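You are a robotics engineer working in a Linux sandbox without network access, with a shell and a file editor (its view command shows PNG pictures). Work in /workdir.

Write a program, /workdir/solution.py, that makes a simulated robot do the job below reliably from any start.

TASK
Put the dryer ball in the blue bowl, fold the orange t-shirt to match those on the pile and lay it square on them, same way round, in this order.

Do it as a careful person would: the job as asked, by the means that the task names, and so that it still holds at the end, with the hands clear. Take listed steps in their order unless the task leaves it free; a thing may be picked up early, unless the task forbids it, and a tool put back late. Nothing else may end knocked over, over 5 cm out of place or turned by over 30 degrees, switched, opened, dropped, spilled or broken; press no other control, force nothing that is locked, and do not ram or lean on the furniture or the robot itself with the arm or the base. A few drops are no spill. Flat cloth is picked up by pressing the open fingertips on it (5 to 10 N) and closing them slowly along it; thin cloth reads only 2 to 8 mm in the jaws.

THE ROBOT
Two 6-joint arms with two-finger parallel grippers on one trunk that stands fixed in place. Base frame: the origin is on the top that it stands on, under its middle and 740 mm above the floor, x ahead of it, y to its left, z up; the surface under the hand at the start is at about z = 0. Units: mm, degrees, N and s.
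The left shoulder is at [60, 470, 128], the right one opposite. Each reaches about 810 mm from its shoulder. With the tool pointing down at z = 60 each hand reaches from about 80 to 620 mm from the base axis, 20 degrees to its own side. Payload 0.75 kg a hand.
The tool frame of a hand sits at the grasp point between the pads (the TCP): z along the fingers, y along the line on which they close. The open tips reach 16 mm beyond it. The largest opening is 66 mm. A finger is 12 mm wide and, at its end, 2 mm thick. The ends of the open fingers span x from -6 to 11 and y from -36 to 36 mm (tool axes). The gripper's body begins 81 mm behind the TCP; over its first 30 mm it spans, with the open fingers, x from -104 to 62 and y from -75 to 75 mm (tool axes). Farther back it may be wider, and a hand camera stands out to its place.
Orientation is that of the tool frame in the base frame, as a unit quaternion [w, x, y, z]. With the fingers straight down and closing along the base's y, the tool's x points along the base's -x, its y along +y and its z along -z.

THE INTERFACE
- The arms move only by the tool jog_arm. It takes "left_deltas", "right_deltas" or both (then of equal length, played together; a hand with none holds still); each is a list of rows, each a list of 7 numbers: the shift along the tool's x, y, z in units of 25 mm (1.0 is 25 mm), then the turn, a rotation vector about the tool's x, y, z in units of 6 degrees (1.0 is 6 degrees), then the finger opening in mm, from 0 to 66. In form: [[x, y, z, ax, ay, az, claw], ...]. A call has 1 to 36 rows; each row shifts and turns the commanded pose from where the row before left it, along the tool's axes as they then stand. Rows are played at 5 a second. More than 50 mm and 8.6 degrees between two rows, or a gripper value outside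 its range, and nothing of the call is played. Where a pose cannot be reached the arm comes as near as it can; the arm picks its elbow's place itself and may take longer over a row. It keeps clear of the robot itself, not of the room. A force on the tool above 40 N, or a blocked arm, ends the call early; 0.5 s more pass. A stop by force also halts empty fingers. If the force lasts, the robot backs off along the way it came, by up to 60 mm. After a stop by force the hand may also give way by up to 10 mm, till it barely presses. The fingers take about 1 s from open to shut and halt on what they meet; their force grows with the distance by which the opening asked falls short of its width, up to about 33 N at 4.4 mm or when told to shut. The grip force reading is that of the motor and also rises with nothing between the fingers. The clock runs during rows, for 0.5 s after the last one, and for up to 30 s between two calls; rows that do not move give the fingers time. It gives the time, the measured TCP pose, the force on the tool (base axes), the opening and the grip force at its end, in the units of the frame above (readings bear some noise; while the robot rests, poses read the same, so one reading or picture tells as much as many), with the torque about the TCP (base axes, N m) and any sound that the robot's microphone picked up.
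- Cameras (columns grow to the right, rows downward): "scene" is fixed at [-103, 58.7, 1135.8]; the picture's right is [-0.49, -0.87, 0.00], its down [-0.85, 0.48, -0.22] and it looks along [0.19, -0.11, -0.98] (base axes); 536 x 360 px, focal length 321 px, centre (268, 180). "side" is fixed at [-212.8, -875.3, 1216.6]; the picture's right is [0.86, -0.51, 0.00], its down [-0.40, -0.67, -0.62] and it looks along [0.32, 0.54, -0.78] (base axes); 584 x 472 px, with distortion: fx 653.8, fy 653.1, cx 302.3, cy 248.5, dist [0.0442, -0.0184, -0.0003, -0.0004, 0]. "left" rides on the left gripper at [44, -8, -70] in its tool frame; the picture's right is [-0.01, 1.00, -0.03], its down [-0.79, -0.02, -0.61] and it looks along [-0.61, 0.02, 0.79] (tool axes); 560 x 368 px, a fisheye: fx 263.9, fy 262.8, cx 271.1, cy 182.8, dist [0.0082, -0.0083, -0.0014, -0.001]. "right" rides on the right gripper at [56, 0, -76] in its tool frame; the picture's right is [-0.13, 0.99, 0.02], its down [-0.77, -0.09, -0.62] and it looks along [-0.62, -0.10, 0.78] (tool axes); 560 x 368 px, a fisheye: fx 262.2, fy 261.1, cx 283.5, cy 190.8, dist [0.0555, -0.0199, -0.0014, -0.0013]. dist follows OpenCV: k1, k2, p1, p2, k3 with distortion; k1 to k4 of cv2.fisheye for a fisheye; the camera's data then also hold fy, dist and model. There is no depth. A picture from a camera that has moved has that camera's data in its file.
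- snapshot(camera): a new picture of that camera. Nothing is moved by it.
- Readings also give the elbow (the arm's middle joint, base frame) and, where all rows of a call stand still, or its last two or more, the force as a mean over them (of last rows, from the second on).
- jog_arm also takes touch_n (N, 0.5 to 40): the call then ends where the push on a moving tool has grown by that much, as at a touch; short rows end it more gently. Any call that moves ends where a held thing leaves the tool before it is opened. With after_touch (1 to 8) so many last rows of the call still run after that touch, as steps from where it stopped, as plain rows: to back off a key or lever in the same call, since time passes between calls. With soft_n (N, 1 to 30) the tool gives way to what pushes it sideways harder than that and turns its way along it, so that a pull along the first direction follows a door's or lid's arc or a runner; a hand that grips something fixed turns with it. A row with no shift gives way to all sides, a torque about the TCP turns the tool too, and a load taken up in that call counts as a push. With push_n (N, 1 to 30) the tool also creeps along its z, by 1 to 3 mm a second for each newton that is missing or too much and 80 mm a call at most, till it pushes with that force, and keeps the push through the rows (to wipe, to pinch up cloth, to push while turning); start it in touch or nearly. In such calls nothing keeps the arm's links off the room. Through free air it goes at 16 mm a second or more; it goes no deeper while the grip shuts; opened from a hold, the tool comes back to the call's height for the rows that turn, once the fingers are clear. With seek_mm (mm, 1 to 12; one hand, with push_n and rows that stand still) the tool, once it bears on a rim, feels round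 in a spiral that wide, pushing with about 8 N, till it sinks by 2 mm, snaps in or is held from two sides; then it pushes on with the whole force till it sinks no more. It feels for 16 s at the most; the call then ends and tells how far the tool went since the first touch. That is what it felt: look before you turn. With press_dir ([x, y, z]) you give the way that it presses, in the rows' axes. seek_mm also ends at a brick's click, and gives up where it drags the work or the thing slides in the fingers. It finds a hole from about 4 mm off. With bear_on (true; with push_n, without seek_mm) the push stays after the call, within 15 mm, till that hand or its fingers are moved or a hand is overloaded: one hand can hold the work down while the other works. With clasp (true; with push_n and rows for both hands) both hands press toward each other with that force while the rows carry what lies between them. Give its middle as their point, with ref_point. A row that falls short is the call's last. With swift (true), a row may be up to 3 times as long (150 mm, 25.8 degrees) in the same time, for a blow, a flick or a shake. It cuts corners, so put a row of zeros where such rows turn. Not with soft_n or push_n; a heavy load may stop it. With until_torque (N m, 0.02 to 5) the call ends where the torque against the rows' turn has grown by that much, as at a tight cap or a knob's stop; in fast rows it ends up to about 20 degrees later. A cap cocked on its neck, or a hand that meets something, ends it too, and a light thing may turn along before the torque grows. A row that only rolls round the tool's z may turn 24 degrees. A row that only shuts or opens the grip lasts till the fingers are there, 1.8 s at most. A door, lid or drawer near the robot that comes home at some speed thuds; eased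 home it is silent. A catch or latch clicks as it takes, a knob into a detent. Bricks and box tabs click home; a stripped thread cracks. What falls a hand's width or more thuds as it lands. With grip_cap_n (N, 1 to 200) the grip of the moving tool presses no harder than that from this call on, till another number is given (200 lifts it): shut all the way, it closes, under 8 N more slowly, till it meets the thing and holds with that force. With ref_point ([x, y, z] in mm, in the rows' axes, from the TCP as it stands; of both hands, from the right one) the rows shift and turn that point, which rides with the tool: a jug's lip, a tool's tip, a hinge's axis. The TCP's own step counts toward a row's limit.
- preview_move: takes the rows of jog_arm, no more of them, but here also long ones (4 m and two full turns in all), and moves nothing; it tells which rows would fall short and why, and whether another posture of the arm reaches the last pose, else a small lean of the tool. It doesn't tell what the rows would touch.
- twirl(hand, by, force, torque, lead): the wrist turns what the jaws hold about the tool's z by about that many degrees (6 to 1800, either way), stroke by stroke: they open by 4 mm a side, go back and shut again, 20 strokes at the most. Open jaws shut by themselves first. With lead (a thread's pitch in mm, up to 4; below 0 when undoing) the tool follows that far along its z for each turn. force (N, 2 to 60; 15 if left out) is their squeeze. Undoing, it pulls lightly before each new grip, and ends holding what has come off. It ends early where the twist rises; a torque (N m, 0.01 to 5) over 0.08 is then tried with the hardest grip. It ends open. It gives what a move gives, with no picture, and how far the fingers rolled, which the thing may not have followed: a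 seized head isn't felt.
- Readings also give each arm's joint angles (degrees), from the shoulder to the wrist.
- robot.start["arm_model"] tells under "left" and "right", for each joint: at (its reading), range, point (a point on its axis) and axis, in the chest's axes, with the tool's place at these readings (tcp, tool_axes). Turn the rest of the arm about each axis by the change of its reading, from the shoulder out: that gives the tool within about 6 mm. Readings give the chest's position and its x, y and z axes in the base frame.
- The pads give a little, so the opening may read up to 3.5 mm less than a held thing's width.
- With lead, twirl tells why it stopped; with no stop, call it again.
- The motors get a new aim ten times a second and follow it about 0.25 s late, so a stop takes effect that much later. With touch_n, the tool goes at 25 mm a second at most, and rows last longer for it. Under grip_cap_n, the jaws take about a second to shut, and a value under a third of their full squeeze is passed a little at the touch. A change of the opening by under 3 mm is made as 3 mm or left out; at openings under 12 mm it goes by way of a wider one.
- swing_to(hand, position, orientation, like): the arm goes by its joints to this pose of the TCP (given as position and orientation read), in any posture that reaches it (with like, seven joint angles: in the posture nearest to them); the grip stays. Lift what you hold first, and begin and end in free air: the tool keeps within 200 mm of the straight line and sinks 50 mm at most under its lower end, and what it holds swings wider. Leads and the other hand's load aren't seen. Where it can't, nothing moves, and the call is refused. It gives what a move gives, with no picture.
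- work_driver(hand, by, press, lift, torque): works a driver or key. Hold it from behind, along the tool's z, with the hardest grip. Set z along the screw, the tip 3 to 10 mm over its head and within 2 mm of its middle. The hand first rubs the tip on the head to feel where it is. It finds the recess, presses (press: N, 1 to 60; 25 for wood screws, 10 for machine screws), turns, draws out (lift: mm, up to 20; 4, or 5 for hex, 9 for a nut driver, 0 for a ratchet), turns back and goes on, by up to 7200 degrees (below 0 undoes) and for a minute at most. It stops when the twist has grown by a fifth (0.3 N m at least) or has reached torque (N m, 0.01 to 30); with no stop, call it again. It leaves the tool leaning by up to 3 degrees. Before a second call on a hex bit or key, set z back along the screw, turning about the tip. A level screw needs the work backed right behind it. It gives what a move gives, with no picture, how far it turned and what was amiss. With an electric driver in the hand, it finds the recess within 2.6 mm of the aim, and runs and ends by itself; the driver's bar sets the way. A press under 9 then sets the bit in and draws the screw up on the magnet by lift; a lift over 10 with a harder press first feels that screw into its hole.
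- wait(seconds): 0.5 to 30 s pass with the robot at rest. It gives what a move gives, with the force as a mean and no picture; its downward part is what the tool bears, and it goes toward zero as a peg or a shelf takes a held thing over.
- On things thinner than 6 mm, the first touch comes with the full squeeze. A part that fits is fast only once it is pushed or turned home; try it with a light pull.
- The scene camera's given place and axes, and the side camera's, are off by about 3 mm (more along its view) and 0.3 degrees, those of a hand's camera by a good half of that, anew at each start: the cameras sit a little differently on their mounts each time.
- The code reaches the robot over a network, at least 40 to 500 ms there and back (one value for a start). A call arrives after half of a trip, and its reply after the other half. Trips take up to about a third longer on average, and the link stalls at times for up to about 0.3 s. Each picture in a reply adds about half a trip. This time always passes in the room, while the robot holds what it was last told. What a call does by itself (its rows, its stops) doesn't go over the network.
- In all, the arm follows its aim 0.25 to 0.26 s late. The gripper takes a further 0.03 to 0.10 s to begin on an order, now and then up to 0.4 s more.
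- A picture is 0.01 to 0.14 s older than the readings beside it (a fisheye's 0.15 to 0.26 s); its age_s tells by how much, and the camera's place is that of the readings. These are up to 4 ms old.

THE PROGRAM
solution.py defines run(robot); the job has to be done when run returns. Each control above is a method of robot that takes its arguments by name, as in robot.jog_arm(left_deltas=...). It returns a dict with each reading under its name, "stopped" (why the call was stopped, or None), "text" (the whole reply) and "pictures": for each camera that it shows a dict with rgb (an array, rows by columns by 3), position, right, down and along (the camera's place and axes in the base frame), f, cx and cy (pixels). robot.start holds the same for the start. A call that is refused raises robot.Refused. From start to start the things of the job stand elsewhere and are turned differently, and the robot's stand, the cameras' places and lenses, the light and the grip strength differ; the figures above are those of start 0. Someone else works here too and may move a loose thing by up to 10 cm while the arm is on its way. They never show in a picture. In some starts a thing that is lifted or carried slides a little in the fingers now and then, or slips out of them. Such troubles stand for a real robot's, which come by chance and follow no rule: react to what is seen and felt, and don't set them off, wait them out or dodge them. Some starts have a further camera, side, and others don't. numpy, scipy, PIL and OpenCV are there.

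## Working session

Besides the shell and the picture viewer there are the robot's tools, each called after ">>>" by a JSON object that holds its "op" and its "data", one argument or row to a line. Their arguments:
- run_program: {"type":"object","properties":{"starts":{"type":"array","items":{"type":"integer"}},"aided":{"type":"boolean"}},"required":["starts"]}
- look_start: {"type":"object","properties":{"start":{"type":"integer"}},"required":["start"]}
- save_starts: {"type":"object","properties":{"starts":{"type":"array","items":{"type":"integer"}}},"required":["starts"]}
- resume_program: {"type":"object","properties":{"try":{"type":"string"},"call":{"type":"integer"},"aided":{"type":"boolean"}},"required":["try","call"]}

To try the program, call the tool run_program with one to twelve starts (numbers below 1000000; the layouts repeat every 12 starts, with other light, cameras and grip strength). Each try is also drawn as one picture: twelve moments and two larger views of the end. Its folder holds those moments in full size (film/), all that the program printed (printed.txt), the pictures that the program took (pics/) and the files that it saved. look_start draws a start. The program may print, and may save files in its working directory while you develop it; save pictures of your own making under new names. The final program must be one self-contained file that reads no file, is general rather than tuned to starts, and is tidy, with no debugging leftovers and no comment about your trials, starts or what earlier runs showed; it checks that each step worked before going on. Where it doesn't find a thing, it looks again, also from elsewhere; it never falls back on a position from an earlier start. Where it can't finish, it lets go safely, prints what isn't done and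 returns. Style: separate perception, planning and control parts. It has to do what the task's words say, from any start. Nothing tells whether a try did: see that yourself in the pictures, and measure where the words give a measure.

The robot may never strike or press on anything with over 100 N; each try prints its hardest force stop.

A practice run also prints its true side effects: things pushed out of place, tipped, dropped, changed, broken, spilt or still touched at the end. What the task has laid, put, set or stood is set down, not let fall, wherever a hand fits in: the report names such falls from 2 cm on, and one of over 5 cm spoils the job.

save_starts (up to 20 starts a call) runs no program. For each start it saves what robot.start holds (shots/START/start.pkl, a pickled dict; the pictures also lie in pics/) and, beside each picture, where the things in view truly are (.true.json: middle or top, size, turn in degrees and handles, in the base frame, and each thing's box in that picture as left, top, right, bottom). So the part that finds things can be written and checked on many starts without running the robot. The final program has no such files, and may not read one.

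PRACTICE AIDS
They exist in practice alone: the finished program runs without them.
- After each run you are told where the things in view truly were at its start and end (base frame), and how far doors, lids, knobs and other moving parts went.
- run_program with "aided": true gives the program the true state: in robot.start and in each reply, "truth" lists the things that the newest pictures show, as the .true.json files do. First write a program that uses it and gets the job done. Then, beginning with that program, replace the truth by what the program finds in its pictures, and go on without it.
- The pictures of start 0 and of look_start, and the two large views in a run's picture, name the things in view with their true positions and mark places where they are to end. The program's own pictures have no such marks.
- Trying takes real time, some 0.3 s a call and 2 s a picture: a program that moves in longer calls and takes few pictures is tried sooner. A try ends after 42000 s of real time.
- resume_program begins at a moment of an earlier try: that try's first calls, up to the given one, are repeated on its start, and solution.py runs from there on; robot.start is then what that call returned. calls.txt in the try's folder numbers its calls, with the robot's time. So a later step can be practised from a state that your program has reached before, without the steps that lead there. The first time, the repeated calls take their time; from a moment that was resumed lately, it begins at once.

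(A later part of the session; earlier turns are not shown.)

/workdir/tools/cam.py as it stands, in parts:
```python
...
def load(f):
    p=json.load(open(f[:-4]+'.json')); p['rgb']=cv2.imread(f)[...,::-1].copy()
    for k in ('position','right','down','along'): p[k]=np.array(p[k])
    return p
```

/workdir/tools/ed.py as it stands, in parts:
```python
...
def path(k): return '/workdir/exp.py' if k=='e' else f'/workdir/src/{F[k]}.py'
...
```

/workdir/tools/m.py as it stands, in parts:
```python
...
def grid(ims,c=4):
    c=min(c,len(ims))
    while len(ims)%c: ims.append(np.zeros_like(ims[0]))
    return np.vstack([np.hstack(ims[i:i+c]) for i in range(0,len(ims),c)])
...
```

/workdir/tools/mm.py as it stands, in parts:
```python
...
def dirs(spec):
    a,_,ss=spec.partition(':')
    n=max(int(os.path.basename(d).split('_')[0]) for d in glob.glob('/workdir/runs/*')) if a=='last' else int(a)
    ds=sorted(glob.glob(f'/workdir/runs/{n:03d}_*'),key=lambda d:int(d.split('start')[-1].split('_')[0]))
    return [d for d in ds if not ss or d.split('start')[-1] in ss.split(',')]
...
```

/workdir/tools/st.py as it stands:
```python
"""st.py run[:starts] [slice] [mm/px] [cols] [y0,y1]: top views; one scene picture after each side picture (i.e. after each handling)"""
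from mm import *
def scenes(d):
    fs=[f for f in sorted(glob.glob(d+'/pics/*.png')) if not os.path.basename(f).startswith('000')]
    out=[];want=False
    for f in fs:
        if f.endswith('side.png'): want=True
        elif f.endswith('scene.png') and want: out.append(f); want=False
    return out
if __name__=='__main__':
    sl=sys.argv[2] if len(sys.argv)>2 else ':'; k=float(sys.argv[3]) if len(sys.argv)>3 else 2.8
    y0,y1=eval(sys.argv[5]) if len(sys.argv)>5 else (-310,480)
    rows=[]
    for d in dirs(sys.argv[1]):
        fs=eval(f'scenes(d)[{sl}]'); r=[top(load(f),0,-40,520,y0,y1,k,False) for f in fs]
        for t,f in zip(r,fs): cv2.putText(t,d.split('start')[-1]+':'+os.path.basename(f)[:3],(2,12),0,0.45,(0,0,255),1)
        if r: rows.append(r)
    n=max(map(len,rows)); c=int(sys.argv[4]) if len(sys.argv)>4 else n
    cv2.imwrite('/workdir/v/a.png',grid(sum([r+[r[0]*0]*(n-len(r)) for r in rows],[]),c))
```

```bash
cd /workdir; for s in 206 210 209 211 207; do echo == $s; grep -v '^  File\|^    \|Traceback\|cal \|run_path\|^$\|truth' runs/028_start$s/log.txt | tail -4 | cut -c1-230; done; cd tools; rm -f ../v/a.png; python3 st.py 28 1:2 2.1 6 -330,330;  cp ../v/a.png /tmp/t/1.png; python3 - <<'E'
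from st import *
R=[]
for i in 3,4:
    r=[]
    for d in dirs('28'):
        fs=scenes(d); t=top(load(fs[min(i,len(fs)-1)]),0,-40,520,-170,128,1.9,False); r.append(t*(i<len(fs)))
    R.append(np.hstack(r)[:240])
a=cv2.imread('/tmp/t/1.png'); w=min(a.shape[1],R[0].shape[1])
cv2.imwrite('../v/a.png',np.vstack([x[:,:w] for x in [a]+R]))
E
```

```text
== 206
[104 207s/925] pinch/press l[141 82 2] e[ 1 -5 7] F[-1 -1 6] w32.8 L9 | r[136 -87 2] e[4 3 6] F[-1 -2 12] w33.2 L7
[105 208s/935] pinch/press l[142 82 2] e[ 1 -6 10] F[-2 4 15] w33.5 L9
[106 210s/953] take/pinch l[143 82 0] e[ 3 15 10] F[ 1 -2 2] w9.5 L9 | r[137 -74 2] e[ 4 -7 8] F[ 0 -1 0] w10.9 L9
   !! ['stopped in row 5 (left hand): the force on the tool passed its limit at 46 N (the readings are from after the stop); the commanded pose is now the measured one']
== 210
[101 223s/940] pinch/press l[144 60 4] e[ 3 -2 6] F[0 0 3] w33.1 L9 | r[137 -97 3] e[4 4 4] F[0 0 4] w30.2 L7
[102 225s/953] pinch/press l[144 59 1] e[ 3 -2 8] F[ 1 3 15] w31.7 L10 | r[137 -97 1] e[4 4 5] F[1 0 8] w30.6 L8
[103 227s/970] take/pinch l[144 48 2] e[ 3 8 10] F[ 1 -1 3] w15.1 L11 | r[ 137 -101 0] e[ 3 -22 7] F[1 1 1] w9.7 L6
   !! ['stopped in row 4 (right hand): the force on the tool passed its limit at 45 N (the readings are from after the stop); the commanded pose is now the measured one']
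== 209
[85 170s/807] handle/take l[ 140 -145 40] e[0 3 0] F[ 0 16 2] w30.3 L32 | r[ 456 -229 45] e[2 0 5] F[1 0 2] w33.1 L1
[88 172s/814] pinch/press l[ 141 -157 10] e[ 1 -6 21] F[-1 -2 14] w30.6 L33 | r[ 455 -228 3] e[2 1 8] F[0 0 8] w33.0 L1
[89 174s/828] take/pinch l[ 143 -155 9] e[ -2 -18 20] F[ 0 2 12] w15.3 L33 | r[ 457 -222 3] e[ 3 -10 8] F[-7 -5 9] w16.5 L1
   !! ["left hand out of reach, approached as far as the arm can: row 2 (row 2: the arm would meet the robot's body; short by 4.0 mm and 0.0 degrees)"]
== 211
[83 153s/761] pinch/press l[454 206 -1] e[ 2 -1 10] F[2 0 6] w34.3 L1
[84 154s/770] pinch/press l[455 205 -1] e[ 4 -2 14] F[-3 2 12] w34.2 L2
[85 155s/783] take/pinch l[454 201 -1] e[ 5 12 14] F[-8 5 12] w25.0 L2 | r[149 179 5] e[-6 22 18] F[-2 12 11] w27.8 L40
   !! ["right hand out of reach, approached as far as the arm can: row 1 (row 1: the arm would meet the robot's body; short by 4.0 mm and 0.0 degrees)"]
== 207
found the pile Box(frame=F([234.4 253.5],15.7), length=np.float64(213.59955001199364), width=np.float64(176.97223467388537))
slide -4 30 132.640160489172
[118 260s/1143] go/slide_pile l[217 393 106] e[ 1 1 60] F[-1 1 -5] w65.9 L26
   !! ["left hand out of reach, approached as far as the arm can: row 16 (row 16: the arm would meet the robot's body; short by 19.0 mm and 0.0 degrees)", "stopped in row 16 (left hand): the arm was blocked (arm near the robot's b
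```

View /workdir/v/a.png

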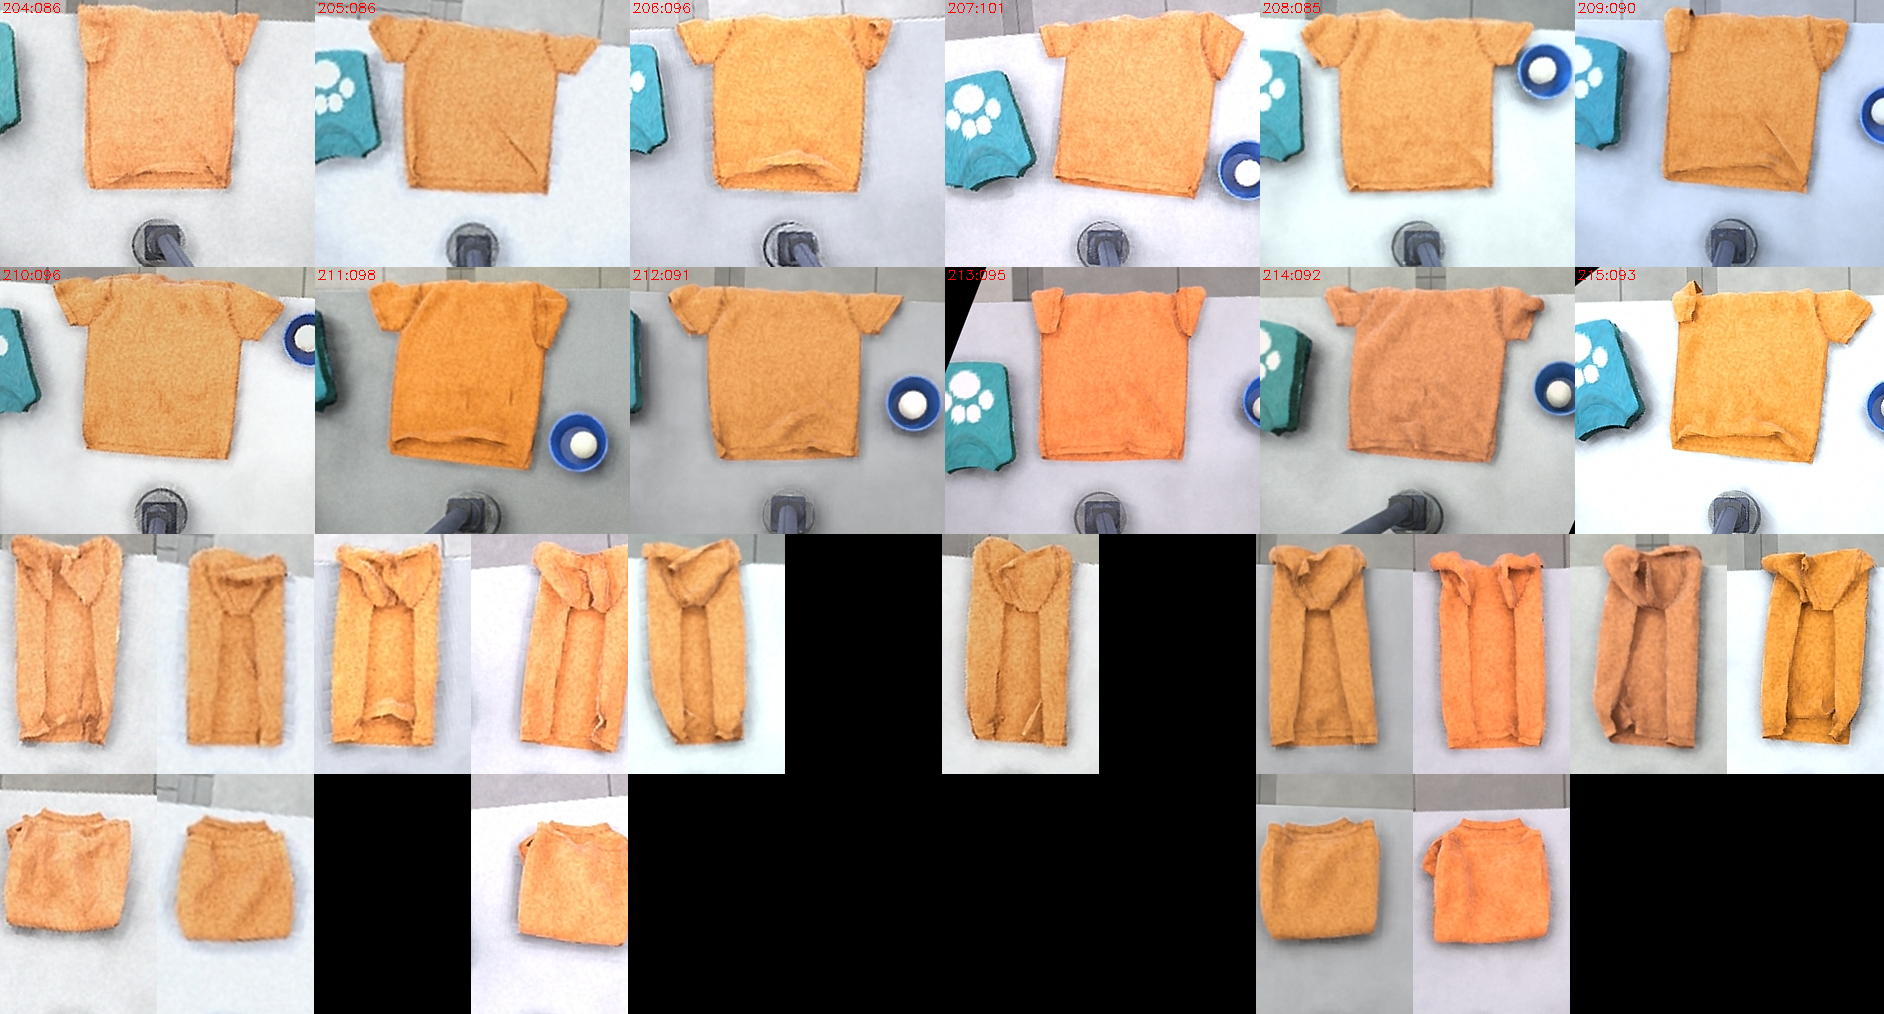

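```bash
cd /workdir
ls -d runs/009* | tr '\n' ' '; grep -n -A32 '^def run' runs/009_start0/solution.py | cut -c1-170 | tail -26; cd tools; rm -f ../v/a.png; python3 - <<'E'
from st import *
r=[]
for d in dirs('9')[4:]:
    fs=sorted(glob.glob(d+'/pics/*scene.png'))[-4:]
    for f in fs:
        t=top(load(f),0,0,520,-330,330,3,False); cv2.putText(t,d.split('start')[-1]+':'+os.path.basename(f)[:3],(2,12),0,0.45,(0,0,255),1); r.append(t)
cv2.imwrite('../v/a.png',grid(r,8))
E
```

```text
runs/009_start0 runs/009_start108 runs/009_start12 runs/009_start120 runs/009_start132 runs/009_start24 runs/009_start36 runs/009_start48 runs/009_start60 runs/009_start72 runs/009_start84 runs/009_start96 611:def run(robot):
612-    spy=Spy(robot); rig=Rig(spy); spy.rig=rig; v=START//12
613-    if v<4:
614-        sh=s2y(rig,s1(rig,True)); F=body(sh)
615-        k=[dict(),dict(tilt=60,depth=26,out=4),dict(tilt=20),dict(depth=16,out=12,half=82)][v]
616-        for sg in (1,-1):
617-            sh=do(rig,sh,{'right':edge_job(rig,sh,F,'right',sg,**k),'left':sleeve_job(rig,sh,F,'left',sg,tilt=k.get('tilt',45))})
618-        return
619-    sh=s2x(rig,s1(rig,False),hem=85,cy=0); F=body(sh)
620-    if v<8:
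621-        aim=[0,0,-0.9,-0.9][v-4]; k=[dict(),dict(a=60,depth=16,half=82),dict(half=82),dict(a=60,depth=26,out=4)][v-4]
622-        for h in HANDS: sh=do(rig,sh,{h:sleeve_job(rig,sh,F,h,SIDE[h],tilt=30,aim=aim)})
623-        for h in HANDS: sh=do(rig,sh,{h:edge_job(rig,sh,F,h,SIDE[h],tilt=30,**k)})
624-    elif v<10:
625-        for h in HANDS:
626-            sh=do(rig,sh,{h:edge_job(rig,sh,F,h,SIDE[h],tilt=45,a=[190,120][v-8],half=84)})
627-            sh=do(rig,sh,{h:sleeve_job(rig,sh,F,h,SIDE[h],tilt=30)})
628-    else:
629-        for h,o in (HANDS,HANDS[::-1]):
630-            sh=do(rig,sh,{o:edge_job(rig,sh,F,o,SIDE[h],tilt=50,a=[50,75][v-10],half=[90,84][v-10]),h:sleeve_job(rig,sh,F,h,SIDE[h],tilt=30)})
```

View /workdir/v/a.png

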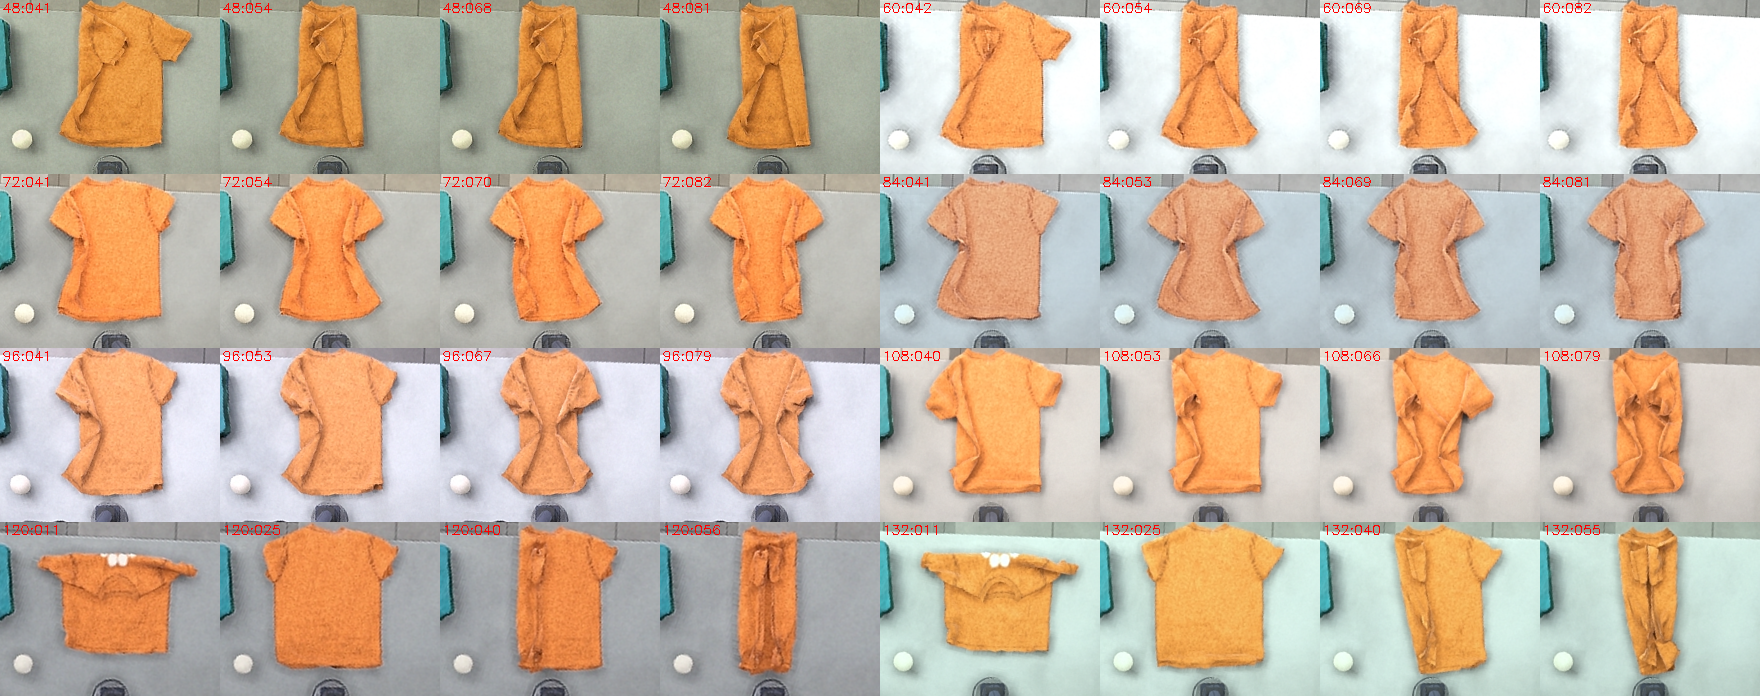

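```bash
cd /workdir; for s in 204 205 207 212 213; do echo == $s; grep 'truth\|take/pinch' runs/028_start$s/log.txt | sed 's/ e\[[^]]*\] F\[[^]]*\]//g; s/ box.*//; s/truth [0-9]*//; s/^\[[^]]*\] take.pinch//' | uniq | tail -n +8 | tail -7| cut -c1-150; done; cd tools; rm -f ../v/a.png; python3 sd.py 28:204,205,212,213 5,6,7 250 6 62
```

```text
== 204
    [[120, -47, 28], [132, 47, 17], [483, 55, 9], [460, 11, 19]] neck [498.0, -9.0, -58.0] open 0.49 top 46.0
 l[151 56 4] w4.8 L16 | r[147 -45 2] w3.8 L15
    [[132, -63, 224], [146, 54, 176], [372, 62, 6], [343, 19, 18]] neck [435.0, -8.0, 1.0] open 0.45 top 224.0
    [[420, -117, 1], [398, 56, 14], [372, 62, 4], [344, 21, 12]] neck [435.0, -8.0, 1.0] open 0.33 top 40.0
 l[416 75 6] w4.8 L23 | r[406 -77 4] w6.8 L23
    [[204, 206, 24], [277, 373, 70], [313, 356, 79], [351, 317, 67]] neck [231.0, 314.0, 63.0] open 0.33 top 93.0
    [[243, 276, 19], [270, 446, 70], [309, 439, 79], [356, 411, 67]] neck [241.0, 376.0, 63.0] open 0.32 top 93.0
== 205
    [[119, -62, 25], [133, 37, 13], [459, -72, 12], [431, 1, 42]] neck [465.0, -28.0, -78.0] open 0.46 top 44.0
 l[141 32 5] w4.7 L18 | r[138 -70 1] w3.2 L18
    [[134, -73, 217], [141, 37, 197], [340, -65, 15], [256, -22, 27]] neck [430.0, -17.0, 1.0] open 0.39 top 219.0
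    [[400, -76, 20], [385, 45, 22], [341, -65, 14], [256, -24, 20]] neck [430.0, -18.0, 1.0] open 0.31 top 48.0
 l[389 32 6] w7.2 L24 | r[384 -75 2] w5.3 L23
    [[226, 182, 65], [226, 318, 72], [304, 224, 67], [364, 217, 73]] neck [203.0, 254.0, 65.0] open 0.3 top 105.0
    [[232, 205, 65], [221, 341, 72], [306, 254, 67], [366, 251, 73]] neck [204.0, 275.0, 65.0] open 0.29 top 105.0
== 207
 l[ 132 -187 4] w2.9 L38 | r[ 443 -267 1] w3.2 L1
    [[126, -94, 28], [141, -15, 10], [454, -93, 8], [473, -91, 20]] neck [501.0, -105.0, -59.0] open 0.5 top 36.0
 l[144 -3 0] w3.8 L15 | r[ 129 -112 1] w2.6 L17
    [[136, -113, 219], [162, 6, 194], [330, -69, 6], [349, -66, 18]] neck [422.0, -76.0, -2.0] open 0.41 top 222.0
    [[382, -187, 11], [394, -6, 9], [331, -70, 6], [351, -70, 9]] neck [421.0, -76.0, -2.0] open 0.32 top 42.0
== 212
    [[119, -54, 10], [128, 63, 5], [468, -28, 9], [443, 30, 40]] neck [476.0, 13.0, -75.0] open 0.47 top 40.0
 l[138 63 3] w6.1 L16 | r[143 -63 3] w3.6 L15
    [[142, -53, 209], [139, 61, 188], [342, -28, 10], [309, 32, 37]] neck [422.0, 15.0, 1.0] open 0.4 top 219.0
    [[417, -65, 13], [386, 75, 16], [342, -27, 9], [313, 31, 29]] neck [422.0, 15.0, 1.0] open 0.31 top 47.0
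 l[394 70 4] w5.0 L24 | r[399 -62 7] w4.9 L24
    [[178, 253, 76], [235, 390, 79], [337, 344, 100], [304, 305, 83]] neck [312.0, 415.0, 88.0] open 0.32 top 113.0
    [[200, 296, 75], [225, 444, 79], [335, 423, 99], [313, 377, 83]] neck [294.0, 487.0, 88.0] open 0.32 top 113.0
== 213
 l[ 142 -154 5] w2.6 L31 | r[ 442 -185 2] w3.3 L1
    [[127, -76, 5], [136, -2, 6], [473, 44, 2], [484, -47, 10]] neck [476.0, -32.0, -85.0] open 0.48 top 44.0
 l[133 26 1] w4.0 L16 | r[136 -83 1] w4.3 L17
    [[147, -81, 193], [143, 26, 199], [355, 59, 5], [363, -56, 12]] neck [436.0, -27.0, 0.0] open 0.44 top 221.0
    [[405, -98, 6], [386, 51, 4], [354, 59, 4], [363, -53, 10]] neck [435.0, -27.0, 0.0] open 0.33 top 44.0
 l[378 65 0] w2.6 L23 | r[385 -78 0] w7.6 L22
    [[144, 148, 14], [247, 182, 37], [218, 409, 9], [222, 188, 69]] neck [130.0, 264.0, 62.0] open 0.35 top 99.0
```

View /workdir/v/a.png

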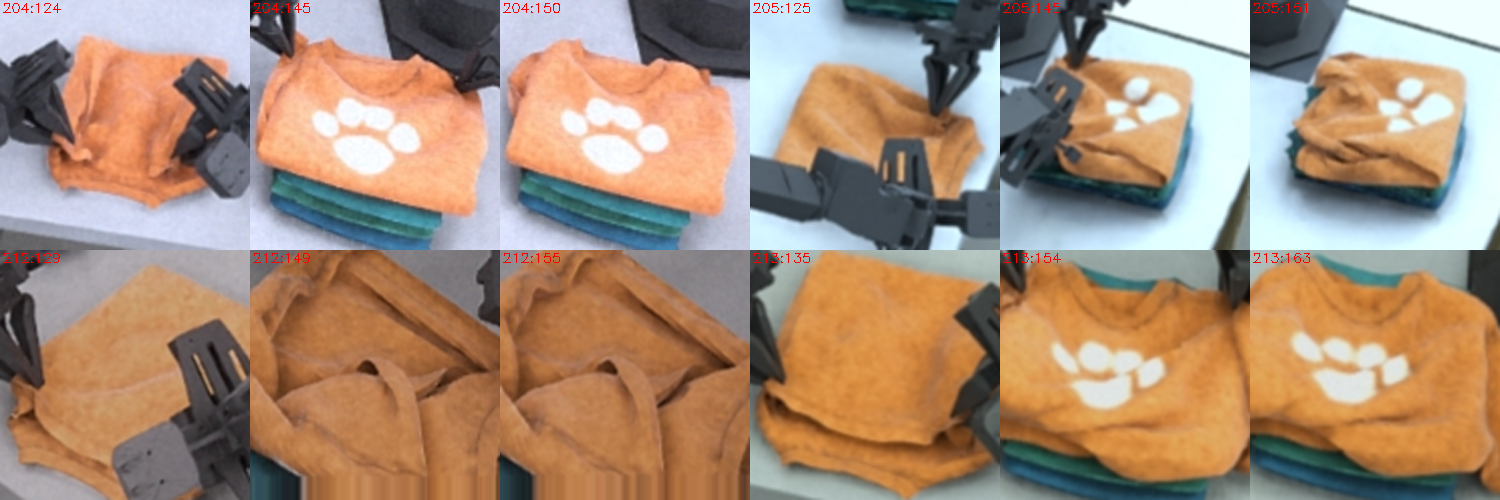

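```bash
cd /workdir && wc -l src/* exp.py && cat src/1_geometry.py
```

```text
  178 src/1_geometry.py
  363 src/2_perception.py
  353 src/3_planning.py
  200 src/4_control.py
  140 src/5_task.py
  118 src/x_base.py
   44 src/x_debug.py
   90 src/x_exp.py
   31 exp.py
 1517 total
"""Put the dryer ball in the bowl, then spread, fold and stack the orange t-shirt.

Lengths are in mm and angles in degrees. Places are given in the world frame: the base frame
as the scene camera sees it, with the table top at z = 0.
"""
from collections import namedtuple
from contextlib import suppress
from itertools import product

import cv2
import numpy as np
from scipy import ndimage
from scipy.spatial import cKDTree
from scipy.spatial.transform import Rotation

# ======================================================================================
# Geometry
# ======================================================================================

HANDS = ("left", "right")
SIDE = {"left": 1, "right": -1}
SHOULDER = {"left": np.array([60.0, 470.0, 128.0]), "right": np.array([60.0, -470.0, 128.0])}
UPPER_ARM, FOREARM, WRIST_TO_TIP = 305.9, 300.0, 215.7
TCP_TO_TIP = np.array([0.0, 0.0, 16.0])
UP = np.array([0.0, 0.0, 1.0])
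TRUNK_RADIUS, ARM_FOOT_RADIUS = 55.0, 100.0


class Setback(Exception):
    """A step did not go as planned."""


def unit(vector):
    return np.asarray(vector, float) / max(np.linalg.norm(vector), 1e-9)


def heading(angle):
    return np.array([np.cos(np.radians(angle)), np.sin(np.radians(angle))])


def bearing(vector):
    return float(np.degrees(np.arctan2(vector[1], vector[0])))


def wrapped(angle, period=360.0):
    return (angle + period / 2) % period - period / 2


def at_height(point, z):
    return np.array([point[0], point[1], z], float)


def swung(lean, toward):
    """The rotation that swings downward fingertips by an angle toward a bearing."""
    x, y = heading(toward)
    return Rotation.from_rotvec([lean * y, -lean * x, 0.0], degrees=True)


def tool(yaw, lean=0.0, toward=0.0):
    """Fingers down and turned by yaw; their tips then swung by lean toward a bearing."""
    return swung(lean, toward) * Rotation.from_euler("yz", [180.0, yaw], degrees=True)


def yaw_of(turn):
    x, y, _, _ = turn.as_quat()
    return wrapped(-2 * np.degrees(np.arctan2(x, y)))


def reach(hand, points):
    return np.linalg.norm(np.asarray(points)[..., :2] - SHOULDER[hand][:2], axis=-1)


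def reach_bearing(hand, point):
    return bearing(np.asarray(point)[:2] - SHOULDER[hand][:2])


class Frame:
    """A place and a direction on the table, with coordinates along it and to its left."""

    def __init__(self, origin, angle):
        self.origin = np.array(origin[:2], float)
        self.angle = float(wrapped(angle))
        self.along, self.across = heading(angle), heading(angle + 90)

    def point(self, along, across, z=0.0):
        return at_height(self.origin + along * self.along + across * self.across, z)

    def to_world(self, points):
        return self.origin + np.asarray(points, float) @ np.array([self.along, self.across])

    def to_local(self, points):
        return self.turned_in(np.asarray(points, float)[..., :2] - self.origin)

    def turned_in(self, vectors):
        return vectors @ np.array([self.along, self.across]).T


class Posture:
    """The elbow-up posture of an arm for a pose of its fingertips."""

    def __init__(self, hand, tip, turn):
        _, closing, fingers = turn.as_matrix().T
        shoulder = SHOULDER[hand]
        wrist = np.asarray(tip, float) - WRIST_TO_TIP * fingers
        span = wrist - shoulder
        self.stretch = float(np.linalg.norm(span))
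        length = min(self.stretch, UPPER_ARM + FOREARM - 0.1)
        rise = np.arctan2(span[2], np.hypot(span[0], span[1]))
        upper = rise + np.arccos((UPPER_ARM**2 + length**2 - FOREARM**2) / (2 * UPPER_ARM * length))
        outward = unit(at_height(span, 0))
        hinge = np.cross(UP, outward)
        elbow = shoulder + UPPER_ARM * (np.cos(upper) * outward + np.sin(upper) * UP)
        forearm = unit(wrist - elbow)
        wrist_hinge = unit(np.cross(forearm, fingers))
        self.upper_arm_rise = np.degrees(upper)
        self.wrist_bend = np.degrees(np.arccos(np.clip(forearm @ fingers, -1, 1)))
        self.bent_down = np.cross(forearm, fingers) @ hinge > -0.15
        self.roll = np.degrees(np.arctan2(np.cross(wrist_hinge, closing) @ fingers,
                                          wrist_hinge @ closing))
        self.axes = np.array([UP, hinge, hinge, forearm, wrist_hinge, fingers])
        self.pivots = np.array([shoulder, shoulder, elbow, wrist, wrist, wrist])

    def feasible(self):
        return (self.stretch < 595 and self.upper_arm_rise > 10 and self.bent_down
                and 20 < self.wrist_bend < 123 and abs(self.roll) < 172)

    def twists(self):
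        """The hand's twist (turn, shift) for an offset of each joint and of the arm's foot."""
        return np.block([[self.axes.T, np.zeros((3, 3))],
                         [np.cross(self.pivots, self.axes).T, np.eye(3)]])


class Picture:
    """An image together with the model of the camera that took it."""

    def __init__(self, data):
        self.rgb = np.asarray(data["rgb"], np.float32)
        self.position = np.array(data["position"], float)
        self.axes = np.array([data["right"], data["down"], data["along"]], float)
        self.focal = np.array([data["f"], data.get("fy", data["f"])], float)
        self.centre = np.array([data["cx"], data["cy"]], float) - 0.5
        self.fisheye = data.get("model") == "fisheye"
        self.dist = np.array(data.get("dist", np.zeros(5)), float)

    def displace(self, spin, shift):
        self.position = self.position + shift + np.cross(spin, self.position)
        self.axes = Rotation.from_rotvec(spin).apply(self.axes)

    def project(self, points):
        """Pixels of the points; far outside the image for those that the lens does not show."""
        x, y, z = np.moveaxis((np.asarray(points, float) - self.position) @ self.axes.T, -1, 0)
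        k = self.dist
        radius = np.maximum(np.hypot(x, y), 1e-9)
        angle = np.arctan2(radius, z)
        if self.fisheye:
            scale = angle * np.polyval([*k[3::-1], 1.0], angle**2) / radius
            a, b = x * scale, y * scale
        else:
            x, y = x / np.maximum(z, 1.0), y / np.maximum(z, 1.0)
            r2 = x * x + y * y
            scale = 1 + r2 * (k[0] + r2 * (k[1] + r2 * k[4]))
            a = x * scale + 2 * k[2] * x * y + k[3] * (r2 + 2 * x * x)
            b = y * scale + 2 * k[3] * x * y + k[2] * (r2 + 2 * y * y)
        pixels = np.stack([a, b], -1) * self.focal + self.centre
        return np.where((angle < 0.98)[..., None], pixels, -1e4)

    def shows(self, pixels, margin=2):
        size = np.array(self.rgb.shape[1::-1])
        return np.all((pixels >= margin) & (pixels <= size - 1 - margin), axis=-1)

    def rays(self, pixels):
        points = ((np.asarray(pixels, float) - self.centre) / self.focal).reshape(-1, 1, 2)
        undistort = cv2.fisheye.undistortPoints if self.fisheye else cv2.undistortPoints
        flat = undistort(points, np.eye(3), self.dist).reshape(-1, 2)
        rays = np.column_stack([flat, np.ones(len(flat))]) @ self.axes
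        return rays / np.linalg.norm(rays, axis=1, keepdims=True)
```

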